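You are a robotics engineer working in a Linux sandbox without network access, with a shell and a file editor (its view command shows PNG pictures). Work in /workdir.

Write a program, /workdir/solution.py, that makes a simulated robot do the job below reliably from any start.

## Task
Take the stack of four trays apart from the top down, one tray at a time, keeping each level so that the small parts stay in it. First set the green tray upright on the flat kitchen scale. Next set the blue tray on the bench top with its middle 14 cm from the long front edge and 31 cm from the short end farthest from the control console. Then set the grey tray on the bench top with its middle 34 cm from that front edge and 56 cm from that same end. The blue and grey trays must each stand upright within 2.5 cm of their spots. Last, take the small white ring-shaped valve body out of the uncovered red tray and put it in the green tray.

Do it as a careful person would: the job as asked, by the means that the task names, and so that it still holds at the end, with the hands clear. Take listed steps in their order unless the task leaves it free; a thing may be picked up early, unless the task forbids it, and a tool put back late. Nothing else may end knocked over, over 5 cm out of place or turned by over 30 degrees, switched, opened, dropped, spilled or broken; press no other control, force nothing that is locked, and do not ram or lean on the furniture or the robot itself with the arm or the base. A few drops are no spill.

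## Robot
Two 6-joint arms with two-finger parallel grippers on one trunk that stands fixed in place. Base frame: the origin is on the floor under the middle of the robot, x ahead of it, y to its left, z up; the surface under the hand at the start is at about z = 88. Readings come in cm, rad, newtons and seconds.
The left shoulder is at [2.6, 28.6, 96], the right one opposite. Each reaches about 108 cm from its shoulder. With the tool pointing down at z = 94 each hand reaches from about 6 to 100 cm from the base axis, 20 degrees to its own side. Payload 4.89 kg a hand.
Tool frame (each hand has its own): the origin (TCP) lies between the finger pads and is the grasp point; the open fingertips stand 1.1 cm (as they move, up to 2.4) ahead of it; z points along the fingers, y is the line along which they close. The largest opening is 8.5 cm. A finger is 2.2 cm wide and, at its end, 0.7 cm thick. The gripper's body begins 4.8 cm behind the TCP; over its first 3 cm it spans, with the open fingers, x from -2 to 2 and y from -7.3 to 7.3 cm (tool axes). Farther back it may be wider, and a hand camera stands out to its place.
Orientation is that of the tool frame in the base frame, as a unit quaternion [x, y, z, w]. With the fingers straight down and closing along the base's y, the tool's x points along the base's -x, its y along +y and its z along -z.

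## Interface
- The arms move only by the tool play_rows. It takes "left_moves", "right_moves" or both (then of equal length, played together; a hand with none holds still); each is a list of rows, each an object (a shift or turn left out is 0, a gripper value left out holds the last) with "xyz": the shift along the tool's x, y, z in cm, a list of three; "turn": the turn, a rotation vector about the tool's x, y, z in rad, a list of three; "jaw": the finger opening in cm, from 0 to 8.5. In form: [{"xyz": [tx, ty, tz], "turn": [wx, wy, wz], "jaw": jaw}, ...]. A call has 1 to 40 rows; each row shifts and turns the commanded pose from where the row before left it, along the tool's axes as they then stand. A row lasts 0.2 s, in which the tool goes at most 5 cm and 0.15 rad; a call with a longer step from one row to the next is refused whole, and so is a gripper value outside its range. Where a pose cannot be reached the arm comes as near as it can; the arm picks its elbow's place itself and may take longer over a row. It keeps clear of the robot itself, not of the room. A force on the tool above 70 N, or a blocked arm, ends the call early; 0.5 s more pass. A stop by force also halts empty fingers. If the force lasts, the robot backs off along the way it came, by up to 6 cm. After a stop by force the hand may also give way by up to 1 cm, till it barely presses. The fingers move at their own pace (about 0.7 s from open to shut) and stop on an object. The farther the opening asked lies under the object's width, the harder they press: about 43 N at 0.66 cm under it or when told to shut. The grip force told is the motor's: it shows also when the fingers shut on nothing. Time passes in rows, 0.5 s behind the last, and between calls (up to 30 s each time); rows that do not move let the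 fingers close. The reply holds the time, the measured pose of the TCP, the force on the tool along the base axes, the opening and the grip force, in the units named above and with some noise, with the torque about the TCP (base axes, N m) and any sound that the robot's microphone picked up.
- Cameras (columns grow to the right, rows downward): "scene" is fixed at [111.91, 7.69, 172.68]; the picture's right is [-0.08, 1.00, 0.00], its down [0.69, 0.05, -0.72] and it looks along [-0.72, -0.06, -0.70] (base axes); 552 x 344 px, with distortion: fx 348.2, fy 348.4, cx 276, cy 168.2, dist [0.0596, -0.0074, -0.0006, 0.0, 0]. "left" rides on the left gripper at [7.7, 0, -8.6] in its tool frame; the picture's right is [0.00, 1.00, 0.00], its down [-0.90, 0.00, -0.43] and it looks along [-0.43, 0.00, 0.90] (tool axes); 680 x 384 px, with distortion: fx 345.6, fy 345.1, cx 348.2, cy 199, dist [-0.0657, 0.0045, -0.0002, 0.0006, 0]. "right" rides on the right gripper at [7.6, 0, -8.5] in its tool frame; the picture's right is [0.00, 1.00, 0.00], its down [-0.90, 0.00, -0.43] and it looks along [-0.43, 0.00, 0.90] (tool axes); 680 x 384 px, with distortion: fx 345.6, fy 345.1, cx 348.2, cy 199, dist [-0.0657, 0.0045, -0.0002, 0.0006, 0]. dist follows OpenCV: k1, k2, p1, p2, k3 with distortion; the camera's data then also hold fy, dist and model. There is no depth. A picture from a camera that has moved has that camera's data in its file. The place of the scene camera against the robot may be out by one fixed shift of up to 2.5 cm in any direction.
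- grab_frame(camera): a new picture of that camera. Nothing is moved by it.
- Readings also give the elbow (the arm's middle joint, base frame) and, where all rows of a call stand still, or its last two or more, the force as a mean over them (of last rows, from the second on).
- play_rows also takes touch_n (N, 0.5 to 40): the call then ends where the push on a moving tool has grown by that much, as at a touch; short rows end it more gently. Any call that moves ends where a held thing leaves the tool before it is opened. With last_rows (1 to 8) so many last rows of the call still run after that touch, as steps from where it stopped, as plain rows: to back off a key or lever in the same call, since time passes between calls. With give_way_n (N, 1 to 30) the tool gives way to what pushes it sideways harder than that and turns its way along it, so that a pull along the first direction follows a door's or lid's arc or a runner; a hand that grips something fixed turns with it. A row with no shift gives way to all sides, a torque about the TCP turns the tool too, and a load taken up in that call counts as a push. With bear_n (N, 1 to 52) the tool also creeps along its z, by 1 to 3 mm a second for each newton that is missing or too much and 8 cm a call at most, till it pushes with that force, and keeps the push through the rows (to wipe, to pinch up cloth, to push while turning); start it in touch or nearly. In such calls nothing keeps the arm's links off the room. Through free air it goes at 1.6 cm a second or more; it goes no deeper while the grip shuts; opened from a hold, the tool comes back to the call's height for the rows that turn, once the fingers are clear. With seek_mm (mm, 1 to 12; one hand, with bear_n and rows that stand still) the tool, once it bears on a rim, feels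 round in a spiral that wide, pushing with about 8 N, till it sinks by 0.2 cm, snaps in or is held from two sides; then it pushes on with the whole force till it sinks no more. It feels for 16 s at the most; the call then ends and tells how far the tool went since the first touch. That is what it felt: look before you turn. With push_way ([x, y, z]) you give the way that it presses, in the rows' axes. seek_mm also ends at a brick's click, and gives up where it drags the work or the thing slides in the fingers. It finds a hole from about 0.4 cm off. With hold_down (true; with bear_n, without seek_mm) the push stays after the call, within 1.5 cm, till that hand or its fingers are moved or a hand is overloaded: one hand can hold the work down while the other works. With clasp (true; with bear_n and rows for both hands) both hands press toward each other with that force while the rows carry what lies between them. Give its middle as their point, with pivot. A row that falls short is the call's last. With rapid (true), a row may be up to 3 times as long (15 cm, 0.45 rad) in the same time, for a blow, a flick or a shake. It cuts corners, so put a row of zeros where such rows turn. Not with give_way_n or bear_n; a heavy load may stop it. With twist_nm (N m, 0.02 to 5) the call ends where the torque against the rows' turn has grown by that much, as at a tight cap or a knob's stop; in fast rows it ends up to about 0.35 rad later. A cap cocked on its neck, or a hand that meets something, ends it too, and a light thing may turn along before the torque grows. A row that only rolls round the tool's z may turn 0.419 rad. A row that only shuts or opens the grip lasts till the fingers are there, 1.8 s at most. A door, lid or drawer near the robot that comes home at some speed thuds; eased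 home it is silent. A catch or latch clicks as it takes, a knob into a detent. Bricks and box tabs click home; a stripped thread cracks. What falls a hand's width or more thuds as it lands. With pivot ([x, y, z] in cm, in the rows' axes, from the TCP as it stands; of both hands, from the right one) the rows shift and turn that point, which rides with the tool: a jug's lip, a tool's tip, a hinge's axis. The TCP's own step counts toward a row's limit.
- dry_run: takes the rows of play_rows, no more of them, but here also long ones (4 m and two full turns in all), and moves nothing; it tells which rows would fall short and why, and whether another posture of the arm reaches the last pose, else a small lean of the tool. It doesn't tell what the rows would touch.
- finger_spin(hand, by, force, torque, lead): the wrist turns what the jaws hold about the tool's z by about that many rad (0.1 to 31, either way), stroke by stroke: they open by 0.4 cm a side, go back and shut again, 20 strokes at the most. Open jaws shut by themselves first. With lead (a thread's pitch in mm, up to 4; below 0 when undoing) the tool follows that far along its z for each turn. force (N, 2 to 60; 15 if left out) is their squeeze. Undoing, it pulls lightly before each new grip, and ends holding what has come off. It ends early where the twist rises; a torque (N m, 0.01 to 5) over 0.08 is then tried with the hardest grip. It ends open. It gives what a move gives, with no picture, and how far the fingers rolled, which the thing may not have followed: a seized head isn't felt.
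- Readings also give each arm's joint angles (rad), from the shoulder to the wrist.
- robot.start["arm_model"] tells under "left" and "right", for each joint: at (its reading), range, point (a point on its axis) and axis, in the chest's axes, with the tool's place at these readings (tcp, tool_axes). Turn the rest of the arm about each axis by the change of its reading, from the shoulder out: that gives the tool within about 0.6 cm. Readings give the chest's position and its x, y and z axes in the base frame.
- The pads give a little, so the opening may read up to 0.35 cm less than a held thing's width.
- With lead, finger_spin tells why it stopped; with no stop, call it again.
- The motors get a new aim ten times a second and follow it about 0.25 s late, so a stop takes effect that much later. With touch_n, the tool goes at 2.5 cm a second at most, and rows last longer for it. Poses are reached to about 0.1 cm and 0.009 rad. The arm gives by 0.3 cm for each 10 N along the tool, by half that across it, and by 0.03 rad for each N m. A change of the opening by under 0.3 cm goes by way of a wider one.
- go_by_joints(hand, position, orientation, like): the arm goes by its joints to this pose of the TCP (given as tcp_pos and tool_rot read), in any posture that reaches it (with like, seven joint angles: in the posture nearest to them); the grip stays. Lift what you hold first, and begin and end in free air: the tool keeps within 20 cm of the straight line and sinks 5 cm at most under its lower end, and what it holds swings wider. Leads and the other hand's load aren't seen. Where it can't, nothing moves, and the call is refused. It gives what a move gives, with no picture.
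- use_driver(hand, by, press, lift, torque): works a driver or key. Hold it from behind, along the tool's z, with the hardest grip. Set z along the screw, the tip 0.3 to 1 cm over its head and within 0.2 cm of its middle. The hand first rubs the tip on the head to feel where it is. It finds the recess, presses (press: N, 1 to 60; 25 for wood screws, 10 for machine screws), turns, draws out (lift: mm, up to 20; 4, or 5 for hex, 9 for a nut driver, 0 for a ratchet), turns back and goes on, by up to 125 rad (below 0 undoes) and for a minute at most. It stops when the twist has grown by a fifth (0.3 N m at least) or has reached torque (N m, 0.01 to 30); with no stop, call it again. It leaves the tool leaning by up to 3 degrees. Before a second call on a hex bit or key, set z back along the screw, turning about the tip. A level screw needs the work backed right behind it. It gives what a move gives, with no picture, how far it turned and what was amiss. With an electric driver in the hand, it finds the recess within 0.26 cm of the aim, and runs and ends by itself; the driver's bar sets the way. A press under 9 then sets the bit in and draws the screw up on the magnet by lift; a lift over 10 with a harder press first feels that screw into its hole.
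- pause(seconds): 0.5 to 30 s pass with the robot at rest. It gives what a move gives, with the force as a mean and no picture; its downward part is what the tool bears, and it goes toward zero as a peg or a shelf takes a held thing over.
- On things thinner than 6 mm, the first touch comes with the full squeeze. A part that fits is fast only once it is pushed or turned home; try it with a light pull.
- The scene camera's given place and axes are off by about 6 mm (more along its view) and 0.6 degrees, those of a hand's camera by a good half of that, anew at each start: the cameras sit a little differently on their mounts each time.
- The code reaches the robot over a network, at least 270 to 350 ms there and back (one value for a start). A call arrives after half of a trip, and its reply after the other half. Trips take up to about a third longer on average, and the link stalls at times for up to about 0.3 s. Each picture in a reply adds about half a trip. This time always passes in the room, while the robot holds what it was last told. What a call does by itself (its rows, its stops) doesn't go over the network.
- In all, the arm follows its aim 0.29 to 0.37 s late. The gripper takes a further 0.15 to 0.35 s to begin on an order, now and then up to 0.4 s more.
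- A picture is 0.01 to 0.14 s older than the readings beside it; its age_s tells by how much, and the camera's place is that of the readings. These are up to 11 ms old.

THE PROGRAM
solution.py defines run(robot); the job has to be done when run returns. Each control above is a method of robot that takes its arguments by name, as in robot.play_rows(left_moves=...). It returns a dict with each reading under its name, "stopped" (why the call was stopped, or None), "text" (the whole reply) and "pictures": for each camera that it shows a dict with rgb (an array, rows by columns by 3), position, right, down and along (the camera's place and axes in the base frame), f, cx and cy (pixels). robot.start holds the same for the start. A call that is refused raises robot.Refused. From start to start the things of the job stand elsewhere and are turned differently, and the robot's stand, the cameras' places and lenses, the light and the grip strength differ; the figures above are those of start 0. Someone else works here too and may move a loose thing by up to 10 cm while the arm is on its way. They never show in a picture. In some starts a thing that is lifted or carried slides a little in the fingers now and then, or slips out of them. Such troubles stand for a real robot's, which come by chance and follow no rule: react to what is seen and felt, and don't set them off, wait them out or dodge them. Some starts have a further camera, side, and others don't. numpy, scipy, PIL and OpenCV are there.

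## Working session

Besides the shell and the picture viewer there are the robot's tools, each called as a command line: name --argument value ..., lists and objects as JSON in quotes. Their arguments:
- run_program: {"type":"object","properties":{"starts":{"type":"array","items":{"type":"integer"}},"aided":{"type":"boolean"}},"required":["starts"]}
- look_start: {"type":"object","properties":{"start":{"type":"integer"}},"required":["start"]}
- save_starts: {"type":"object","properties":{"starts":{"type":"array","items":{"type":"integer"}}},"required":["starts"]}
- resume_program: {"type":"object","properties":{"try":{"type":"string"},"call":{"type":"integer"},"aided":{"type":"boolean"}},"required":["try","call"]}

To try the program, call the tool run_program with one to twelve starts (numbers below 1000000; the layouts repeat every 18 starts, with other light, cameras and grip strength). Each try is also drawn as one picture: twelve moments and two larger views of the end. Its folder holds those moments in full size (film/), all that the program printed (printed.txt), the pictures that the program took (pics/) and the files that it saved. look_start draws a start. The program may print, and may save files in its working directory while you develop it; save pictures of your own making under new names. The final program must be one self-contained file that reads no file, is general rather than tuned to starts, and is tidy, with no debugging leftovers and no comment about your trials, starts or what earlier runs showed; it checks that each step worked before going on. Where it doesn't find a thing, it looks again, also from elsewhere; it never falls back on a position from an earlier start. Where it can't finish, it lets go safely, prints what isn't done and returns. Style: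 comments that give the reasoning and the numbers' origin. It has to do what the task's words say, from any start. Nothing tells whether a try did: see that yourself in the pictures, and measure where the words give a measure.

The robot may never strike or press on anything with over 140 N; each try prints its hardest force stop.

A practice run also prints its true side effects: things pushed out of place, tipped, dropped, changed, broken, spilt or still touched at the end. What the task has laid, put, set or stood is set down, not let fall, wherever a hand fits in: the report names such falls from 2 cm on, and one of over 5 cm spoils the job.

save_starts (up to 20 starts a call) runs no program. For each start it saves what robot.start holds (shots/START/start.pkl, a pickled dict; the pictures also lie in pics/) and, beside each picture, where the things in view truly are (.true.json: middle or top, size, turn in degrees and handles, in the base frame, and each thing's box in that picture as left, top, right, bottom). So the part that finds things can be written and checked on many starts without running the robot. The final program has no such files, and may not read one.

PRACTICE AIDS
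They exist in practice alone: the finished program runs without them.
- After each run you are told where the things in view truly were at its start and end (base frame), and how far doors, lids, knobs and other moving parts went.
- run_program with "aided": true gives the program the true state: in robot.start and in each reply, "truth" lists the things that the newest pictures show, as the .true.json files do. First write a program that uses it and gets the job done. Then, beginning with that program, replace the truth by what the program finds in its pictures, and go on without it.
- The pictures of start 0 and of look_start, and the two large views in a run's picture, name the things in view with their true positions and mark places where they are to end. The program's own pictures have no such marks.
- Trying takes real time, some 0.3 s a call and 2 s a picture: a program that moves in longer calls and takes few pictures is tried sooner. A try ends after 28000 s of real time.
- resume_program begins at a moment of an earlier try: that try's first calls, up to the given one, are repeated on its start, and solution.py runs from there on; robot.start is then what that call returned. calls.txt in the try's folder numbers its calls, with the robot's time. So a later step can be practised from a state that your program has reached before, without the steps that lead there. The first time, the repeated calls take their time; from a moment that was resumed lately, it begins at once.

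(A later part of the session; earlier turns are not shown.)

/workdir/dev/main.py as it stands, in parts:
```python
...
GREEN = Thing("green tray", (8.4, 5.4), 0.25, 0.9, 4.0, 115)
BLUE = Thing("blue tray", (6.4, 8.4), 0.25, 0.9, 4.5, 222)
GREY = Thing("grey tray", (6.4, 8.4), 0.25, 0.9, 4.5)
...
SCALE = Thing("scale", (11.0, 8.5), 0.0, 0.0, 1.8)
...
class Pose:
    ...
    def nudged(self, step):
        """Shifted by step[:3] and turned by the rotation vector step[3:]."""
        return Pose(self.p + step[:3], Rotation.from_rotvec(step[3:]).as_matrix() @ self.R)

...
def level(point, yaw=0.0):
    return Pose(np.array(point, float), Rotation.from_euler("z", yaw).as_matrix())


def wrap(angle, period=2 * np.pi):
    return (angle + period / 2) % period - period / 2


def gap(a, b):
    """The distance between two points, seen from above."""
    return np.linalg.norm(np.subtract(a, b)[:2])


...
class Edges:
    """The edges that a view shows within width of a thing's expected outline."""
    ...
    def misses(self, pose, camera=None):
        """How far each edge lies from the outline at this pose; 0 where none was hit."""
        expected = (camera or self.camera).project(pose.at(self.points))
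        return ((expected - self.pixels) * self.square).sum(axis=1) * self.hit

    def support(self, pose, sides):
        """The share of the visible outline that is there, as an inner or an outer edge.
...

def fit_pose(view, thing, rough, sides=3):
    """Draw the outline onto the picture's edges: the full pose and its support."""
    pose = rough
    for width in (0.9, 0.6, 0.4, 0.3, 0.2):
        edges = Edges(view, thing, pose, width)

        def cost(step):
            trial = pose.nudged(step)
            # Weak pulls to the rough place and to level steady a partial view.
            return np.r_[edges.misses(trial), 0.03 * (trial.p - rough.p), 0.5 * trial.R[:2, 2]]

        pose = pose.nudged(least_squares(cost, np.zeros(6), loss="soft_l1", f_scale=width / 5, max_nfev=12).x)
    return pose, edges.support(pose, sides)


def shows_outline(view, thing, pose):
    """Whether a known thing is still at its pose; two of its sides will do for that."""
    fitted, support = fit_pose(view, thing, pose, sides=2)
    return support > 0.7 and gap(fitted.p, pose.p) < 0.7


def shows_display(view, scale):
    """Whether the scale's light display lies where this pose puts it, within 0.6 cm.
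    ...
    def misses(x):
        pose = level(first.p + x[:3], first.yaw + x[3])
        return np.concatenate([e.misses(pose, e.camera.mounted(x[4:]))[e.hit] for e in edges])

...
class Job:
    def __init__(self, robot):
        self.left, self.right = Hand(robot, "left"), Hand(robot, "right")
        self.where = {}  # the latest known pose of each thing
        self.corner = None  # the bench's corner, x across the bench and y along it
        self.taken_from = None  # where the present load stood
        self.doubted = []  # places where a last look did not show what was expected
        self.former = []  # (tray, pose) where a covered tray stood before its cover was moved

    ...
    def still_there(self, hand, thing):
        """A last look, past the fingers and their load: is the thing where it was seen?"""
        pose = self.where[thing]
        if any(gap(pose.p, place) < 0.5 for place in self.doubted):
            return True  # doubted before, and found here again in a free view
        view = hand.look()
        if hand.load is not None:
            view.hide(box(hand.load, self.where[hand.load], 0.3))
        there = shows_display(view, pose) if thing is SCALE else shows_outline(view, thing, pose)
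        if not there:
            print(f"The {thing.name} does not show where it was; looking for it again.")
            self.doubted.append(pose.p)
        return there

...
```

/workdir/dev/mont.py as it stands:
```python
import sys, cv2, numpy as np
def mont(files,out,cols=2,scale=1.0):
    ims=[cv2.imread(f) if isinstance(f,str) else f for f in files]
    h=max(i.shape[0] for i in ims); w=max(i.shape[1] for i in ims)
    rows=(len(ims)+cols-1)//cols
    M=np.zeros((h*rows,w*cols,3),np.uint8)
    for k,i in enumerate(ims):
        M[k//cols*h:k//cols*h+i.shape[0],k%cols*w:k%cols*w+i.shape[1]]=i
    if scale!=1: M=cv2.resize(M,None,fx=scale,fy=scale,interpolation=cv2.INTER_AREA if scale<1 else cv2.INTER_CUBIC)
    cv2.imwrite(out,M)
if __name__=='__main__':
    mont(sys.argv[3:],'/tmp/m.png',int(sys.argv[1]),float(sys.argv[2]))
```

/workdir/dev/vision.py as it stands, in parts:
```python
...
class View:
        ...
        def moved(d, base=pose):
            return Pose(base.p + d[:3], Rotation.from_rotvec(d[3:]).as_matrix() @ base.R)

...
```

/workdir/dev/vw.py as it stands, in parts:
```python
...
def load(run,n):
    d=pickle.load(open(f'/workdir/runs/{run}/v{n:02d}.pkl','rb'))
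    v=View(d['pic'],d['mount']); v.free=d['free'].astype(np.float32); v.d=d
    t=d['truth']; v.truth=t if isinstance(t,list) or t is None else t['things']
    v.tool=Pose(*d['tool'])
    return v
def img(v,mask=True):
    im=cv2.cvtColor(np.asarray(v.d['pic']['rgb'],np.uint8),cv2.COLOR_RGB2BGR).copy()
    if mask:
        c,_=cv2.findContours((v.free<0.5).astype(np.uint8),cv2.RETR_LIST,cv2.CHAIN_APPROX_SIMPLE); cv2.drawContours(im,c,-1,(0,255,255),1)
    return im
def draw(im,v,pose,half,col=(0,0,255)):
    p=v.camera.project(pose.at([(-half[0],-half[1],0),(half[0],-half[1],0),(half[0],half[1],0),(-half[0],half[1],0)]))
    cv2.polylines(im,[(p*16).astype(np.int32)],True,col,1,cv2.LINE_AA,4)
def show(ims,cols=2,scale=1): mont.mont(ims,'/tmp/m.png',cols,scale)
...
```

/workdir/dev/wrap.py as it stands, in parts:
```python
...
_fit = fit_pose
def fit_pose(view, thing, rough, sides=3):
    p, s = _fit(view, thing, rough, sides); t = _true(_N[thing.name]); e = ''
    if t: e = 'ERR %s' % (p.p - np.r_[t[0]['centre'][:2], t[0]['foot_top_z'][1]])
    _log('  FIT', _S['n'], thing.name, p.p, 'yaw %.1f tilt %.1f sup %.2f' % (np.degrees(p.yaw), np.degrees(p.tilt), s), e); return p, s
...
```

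run_program --starts '[198,204,212]' --aided true

```text
start 198: the program ran to its end; ended at 304 s after 118 calls; force stops 0; side effects: none; picture: runs/018_start198/film.png
truly, at the start (base frame, cm): passed tray middle [41.5, -5.0, 103.5], turned 0.0 degrees; kitchen scale pan top [66.3, 34.0, 89.8], turned -90.0 degrees; housing tray middle [41.5, -5.0, 99.2], turned 0.0 degrees; bench top top [55.0, 30.0, 88.0], turned -90.0 degrees; sample tray middle [41.5, -5.0, 94.7], turned -90.0 degrees; connector housing middle [38.5, -0.2, 98.1], turned -2.0 degrees; connector housing middle [44.3, -0.2, 98.1], turned -27.0 degrees; connector housing middle [38.5, -10.2, 98.1], turned -9.0 degrees; connector housing middle [44.3, -10.2, 98.1], turned 3.0 degrees; valve body middle [45.5, -2.0, 94.0], turned -56.0 degrees; valve body middle [45.5, -8.0, 94.0], turned -39.0 degrees; scrap tray middle [41.5, -5.0, 90.2], turned 0.0 degrees
truly, at the end (base frame, cm): passed tray middle [66.9, 34.0, 91.8], turned 0.0 degrees; kitchen scale pan top [66.3, 34.0, 89.8], turned -90.0 degrees; housing tray middle [47.4, -35.0, 90.2], turned 0.0 degrees; bench top top [55.0, 30.0, 88.0], turned -90.0 degrees; sample tray middle [67.2, -9.7, 90.2], turned -89.0 degrees; valve body middle [67.2, 34.0, 91.2], turned -90.0 degrees; connector housing middle [44.4, -40.2, 89.1], turned -9.0 degrees; connector housing middle [44.4, -35.2, 89.1], turned 8.0 degrees; connector housing middle [50.2, -40.2, 89.1], turned 3.0 degrees; connector housing middle [44.4, -30.2, 89.1], turned -2.0 degrees; connector housing middle [50.2, -35.2, 89.1], turned -15.0 degrees; connector housing middle [50.2, -30.2, 89.1], turned -27.0 degrees; kitchen scale tare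 button middle [55.9, 28.5, 89.9], slid to -0.0 (shut 0.0, open 0.2)
truly, parts that move: kitchen scale tare button slides from 0 (shut) to 2 (open) mm: -0 at the start, -0 to -0 on the way, -0 at the end; sealing screw turns from 0 (shut) to 1980 (open) degrees: 0 at the start, 0 to 0 on the way, 0 at the end; seal test button slides from 0 (shut) to 4 (open) mm: -0 at the start, -0 to -0 on the way, -0 at the end; right press button slides from 0 (shut) to 4 (open) mm: -0 at the start, -0 to -0 on the way, -0 at the end; pressure plate slides from 0 (shut) to 52 (open) mm: 0 at the start, 0 to 0 on the way, 0 at the end
Done: the three trays stand in their places and the valve body is in the green tray.

start 204: the program ran to its end; ended at 301 s after 117 calls; force stops 0; side effects: none; picture: runs/018_start204/film.png
truly, at the start (base frame, cm): passed tray middle [47.0, 5.9, 103.5], turned 0.0 degrees; kitchen scale pan top [71.8, 44.9, 89.8], turned -90.0 degrees; housing tray middle [47.0, 5.9, 99.2], turned 0.0 degrees; bench top top [55.0, 35.0, 88.0], turned -90.0 degrees; sample tray middle [47.0, 5.9, 94.7], turned -90.0 degrees; connector housing middle [44.0, 0.7, 98.1], turned -9.0 degrees; connector housing middle [49.8, 0.7, 98.1], turned 3.0 degrees; connector housing middle [44.0, 10.7, 98.1], turned -2.0 degrees; connector housing middle [49.8, 10.7, 98.1], turned -27.0 degrees; valve body middle [51.0, 2.9, 94.0], turned -39.0 degrees; valve body middle [51.0, 8.9, 94.0], turned -56.0 degrees; scrap tray middle [47.0, 5.9, 90.2], turned 0.0 degrees
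truly, at the end (base frame, cm): passed tray middle [72.3, 45.0, 91.8], turned 0.0 degrees; kitchen scale pan top [71.8, 44.9, 89.8], turned -90.0 degrees; housing tray middle [47.4, -30.2, 90.2], turned 0.0 degrees; bench top top [55.0, 35.0, 88.0], turned -90.0 degrees; sample tray middle [67.3, -5.1, 90.2], turned -90.0 degrees; valve body middle [72.3, 45.2, 91.2], turned -89.0 degrees; connector housing middle [44.3, -35.4, 89.1], turned -9.0 degrees; connector housing middle [44.3, -30.4, 89.1], turned 8.0 degrees; connector housing middle [50.2, -35.4, 89.1], turned 3.0 degrees; connector housing middle [50.2, -30.4, 89.1], turned -15.0 degrees; connector housing middle [44.4, -25.4, 89.1], turned -2.0 degrees; connector housing middle [50.2, -25.4, 89.1], turned -27.0 degrees; kitchen scale tare button middle [61.4, 39.4, 89.9], slid to -0.0 (shut 0.0, open 0.2)
truly, parts that move: kitchen scale tare button slides from 0 (shut) to 2 (open) mm: -0 at the start, -0 to -0 on the way, -0 at the end; sealing screw turns from 0 (shut) to 1980 (open) degrees: 0 at the start, 0 to 0 on the way, 0 at the end; seal test button slides from 0 (shut) to 4 (open) mm: -0 at the start, -0 to -0 on the way, -0 at the end; right press button slides from 0 (shut) to 4 (open) mm: -0 at the start, -0 to -0 on the way, -0 at the end; pressure plate slides from 0 (shut) to 52 (open) mm: 0 at the start, 0 to 0 on the way, 0 at the end; sealing pad slides from 0 (shut) to 4 (open) mm: -0 at the start, -0 to -0 on the way, -0 at the end
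Done: the three trays stand in their places and the valve body is in the green tray.

start 212: the program ran to its end; ended at 312 s after 121 calls; force stops 0; side effects: none; picture: runs/018_start212/film.png
truly, at the start (base frame, cm): passed tray middle [47.0, 1.8, 103.5], turned 0.0 degrees; kitchen scale pan top [71.8, 40.8, 89.8], turned -90.0 degrees; housing tray middle [47.0, 1.8, 99.2], turned 0.0 degrees; bench top top [55.0, 30.0, 88.0], turned -90.0 degrees; sample tray middle [47.0, 1.8, 94.7], turned -90.0 degrees; connector housing middle [44.0, -3.4, 98.1], turned -9.0 degrees; connector housing middle [44.0, 6.6, 98.1], turned -2.0 degrees; connector housing middle [49.8, -3.4, 98.1], turned 3.0 degrees; connector housing middle [49.8, 6.6, 98.1], turned -27.0 degrees; valve body middle [51.0, -1.2, 94.0], turned -39.0 degrees; valve body middle [51.0, 4.8, 94.0], turned -56.0 degrees; scrap tray middle [47.0, 1.8, 90.2], turned 0.0 degrees
truly, at the end (base frame, cm): passed tray middle [72.3, 40.7, 91.8], turned 0.0 degrees; kitchen scale pan top [71.8, 40.8, 89.8], turned -90.0 degrees; housing tray middle [47.6, -35.1, 90.2], turned -1.0 degrees; bench top top [55.0, 30.0, 88.0], turned -90.0 degrees; sample tray middle [67.4, -10.4, 90.2], turned -90.0 degrees; valve body middle [72.6, 40.6, 91.2], turned -90.0 degrees; connector housing middle [44.5, -40.3, 89.1], turned -10.0 degrees; connector housing middle [44.3, -35.3, 89.1], turned 8.0 degrees; connector housing middle [50.3, -40.4, 89.1], turned 3.0 degrees; connector housing middle [44.6, -30.3, 89.1], turned -2.0 degrees; connector housing middle [50.4, -35.4, 89.1], turned -16.0 degrees; connector housing middle [50.4, -30.4, 89.1], turned -28.0 degrees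; kitchen scale tare button middle [61.4, 35.3, 89.9], slid to -0.0 (shut 0.0, open 0.2)
truly, parts that move: kitchen scale tare button slides from 0 (shut) to 2 (open) mm: -0 at the start, -0 to -0 on the way, -0 at the end; sealing screw turns from 0 (shut) to 1980 (open) degrees: 0 at the start, 0 to 0 on the way, 0 at the end; pressure plate slides from 0 (shut) to 52 (open) mm: 0 at the start, 0 to 0 on the way, 0 at the end; seal test button slides from 0 (shut) to 4 (open) mm: -0 at the start, -0 to -0 on the way, -0 at the end; right press button slides from 0 (shut) to 4 (open) mm: -0 at the start, -0 to -0 on the way, -0 at the end; press ram slides from 0 (shut) to 60 (open) mm: -0 at the start, -0 to -0 on the way, -0 at the end; sealing pad slides from 0 (shut) to 4 (open) mm: -0 at the start, -0 to -0 on the way, -0 at the end
The blue tray does not show where it was; looking for it again.
Done: the three trays stand in their places and the valve body is in the green tray.
```

```bash
cd /workdir && cp dev/main.py solution.py; for s in 204 212; do grep -h -B6 "still_there False" runs/018_start$s/log.txt | grep -E "FIT|LOOK" | cut -c1-150; done; grep -h -B6 -A3 "carry False" runs/018_start198/log.txt | cut -c1-170
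```

```text
  FIT 23 blue tray [ 47.16   1.78 101.42] yaw -0.4 tilt 0.5 sup 0.99 ERR [ 0.16 -0.02 -0.08]
  LOOK 24 right
  FIT 24 blue tray [ 47.12   0.96 101.8 ] yaw -0.5 tilt 3.0 sup 1.00 ERR [ 0.12 -0.84  0.3 ]
```

```bash
cd /workdir && cat > /tmp/a.py <<'E'
import sys; sys.path.insert(0,'/workdir/dev')
from vw import *
v=load('018_start212',24); im=img(v)
p=level([47.16,1.78,101.42],np.radians(-0.4)); draw(im,v,p,BLUE.half); draw(im,v,p,BLUE.outer)
f,s=fit_pose(v,BLUE,p,2); draw(im,v,f,BLUE.half,(0,255,0)); print(f.p,s)
e=Edges(v,BLUE,p,0.5); print(e.seen.reshape(-1,20).sum(1), e.hit.reshape(-1,20).sum(1)); print(np.round([np.median(m[h]) if h.any() else 0 for m,h in zip(e.misses(p).reshape(-1,20),e.hit.reshape(-1,20))],2))
show([im],1,1)
E
python3 /tmp/a.py
```

```text
[ 47.12   1.05 101.74] 1.0
[20 16  8  2 14 16  0  0] [20 16  8  2 14 16  0  0]
[0.   0.   0.06 0.05 0.08 0.04 0.   0.  ]
```

View /tmp/m.png

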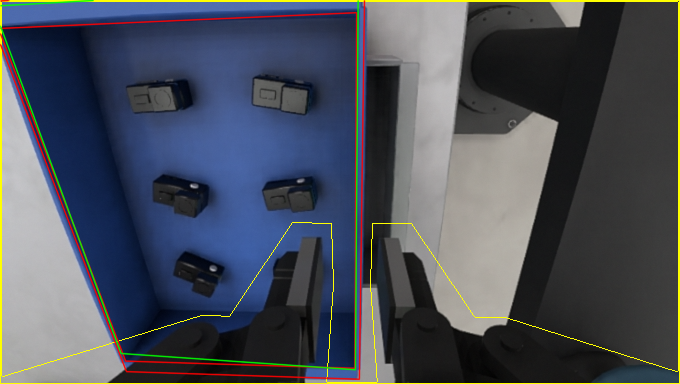

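```bash
cd /workdir && cat > /tmp/b.py <<'E'
import sys,glob,re,os; sys.path.insert(0,'/workdir/dev')
from vw import *
import main
from multiprocessing import Pool
T={'green':GREEN,'blue':BLUE,'grey':GREY}
N={'green':'passed tray','blue':'housing tray','grey':'sample tray'}
cases=[]
for d in sorted(glob.glob('runs/01[2348]_*')):
    if not os.path.exists(d+'/log.txt'): continue
    L=open(d+'/log.txt').read().split('\n')
    for i,l in enumerate(L):
        m=re.match(r'STILL_THERE \w+ (green|blue|grey)',l)
        if m and 'LOOK' in L[i+1] and 'FIT' in L[i+2]:
            # the pose from the last free view of that tray
            for k in range(i,0,-1):
                f=re.search(r'FIT \d+ %s tray \[(.*?)\] yaw (\S+) tilt (\S+)'%m[1],L[k])
                if f: break
            if float(f[3])<3: cases.append((d[5:],int(L[i+1].split()[1]),m[1],np.array(f[1].split(),float),np.radians(float(f[2]))))
def fit(view,thing,rough,widths):
    pose=rough
    for width in widths:
        edges=Edges(view,thing,pose,width)
        def cost(step):
            t=pose.nudged(step); return np.r_[edges.misses(t),0.03*(t.p-rough.p),0.5*t.R[:2,2]]
        pose=pose.nudged(least_squares(cost,np.zeros(6),loss='soft_l1',f_scale=width/5,max_nfev=12).x)
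    return pose,edges.support(pose,2)
def chk(v,t,p,w):
    f,s=fit(v,t,p,w); return s>0.7 and gap(f.p,p.p)<0.7
W=[(0.9,0.6,0.4,0.3,0.2),(0.6,0.4,0.3,0.2),(0.4,0.3,0.2)]
def one(c):
    r,n,name,p,yaw=c; v=load(r,n); rng=np.random.default_rng(n); out=np.zeros((2,len(W)))
    for k in range(4):
        q=level(p+rng.normal(0,0.1,3),yaw+rng.normal(0,0.005)); a=rng.uniform(0,6.28); s=rng.uniform(1.5,8)
        z=level(p+[s*np.cos(a),s*np.sin(a),0],yaw)
        for j,w in enumerate(W):
            out[0,j]+=not chk(v,T[name],q,w); out[1,j]+=chk(v,T[name],z,w)
    return name,out
with Pool(4) as P: R=P.map(one,cases)
for name in T: print(name,4*sum(n==name for n,_ in R),'false alarms / missed shifts:',*sum(o for n,o in R if n==name))
E
OMP_NUM_THREADS=1 timeout 550 python3 /tmp/b.py
```

```text
green 132 false alarms / missed shifts: [0. 0. 1.] [5. 4. 2.]
blue 36 false alarms / missed shifts: [6. 0. 0.] [3. 5. 2.]
grey 28 false alarms / missed shifts: [0. 0. 0.] [2. 3. 0.]
```

```bash
cd /workdir && python3 - <<'E'
s=open('dev/main.py').read()
def rep(a,b):
    global s
    assert s.count(a)==1,a
    s=s.replace(a,b)
rep('''def fit_pose(view, thing, rough, sides=3):
    """Draw the outline onto the picture's edges: the full pose and its support."""
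    pose = rough
    for width in (0.9, 0.6, 0.4, 0.3, 0.2):
''','''def fit_pose(view, thing, rough, sides=3, within=0.9):
    """Draw the outline onto the picture's edges within reach: the full pose and its support."""
    pose = rough
    for width in (w for w in (0.9, 0.6, 0.4, 0.3, 0.2) if w <= within):
''')
rep('''            trial = pose.nudged(step)
''','''            moved = pose.nudged(step)
''')
rep('''edges.misses(trial), 0.03 * (trial.p - rough.p), 0.5 * trial.R[:2, 2]''','''edges.misses(moved), 0.03 * (moved.p - rough.p), 0.5 * moved.R[:2, 2]''')
rep('''def shows_outline(view, thing, pose):
    """Whether a known thing is still at its pose; two of its sides will do for that."""
    fitted, support = fit_pose(view, thing, pose, sides=2)
''','''def shows_outline(view, thing, pose, within=0.9):
    """Whether a known thing is still at its pose; two of its sides will do for that."""
    fitted, support = fit_pose(view, thing, pose, sides=2, within=within)
''')
rep('''        self.doubted = []  # places where a last look did not show what was expected
''','''        self.doubted = []  # (thing, place) where a last look did not show the thing
''')
rep('''        if any(gap(pose.p, place) < 0.5 for place in self.doubted):
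''','''        if any(other is thing and gap(pose.p, place) < 0.5 for other, place in self.doubted):
''')
rep('''        there = shows_display(view, pose) if thing is SCALE else shows_outline(view, thing, pose)
''','''        # The search keeps under half a lip's width, so it cannot take one of its edges for the other.
        there = shows_display(view, pose) if thing is SCALE else shows_outline(view, thing, pose, within=0.4)
''')
rep('''            self.doubted.append(pose.p)
''','''            self.doubted.append((thing, pose.p))
''')
open('dev/main.py','w').write(s)
w=open('dev/wrap.py').read().replace('def fit_pose(view, thing, rough, sides=3):','def fit_pose(view, thing, rough, **k):').replace('_fit(view, thing, rough, sides)','_fit(view, thing, rough, **k)')
open('dev/wrap.py','w').write(w)
E
cp dev/main.py solution.py && python3 -c "import solution" && awk 'length>115' solution.py
```

```text
(no output)
```

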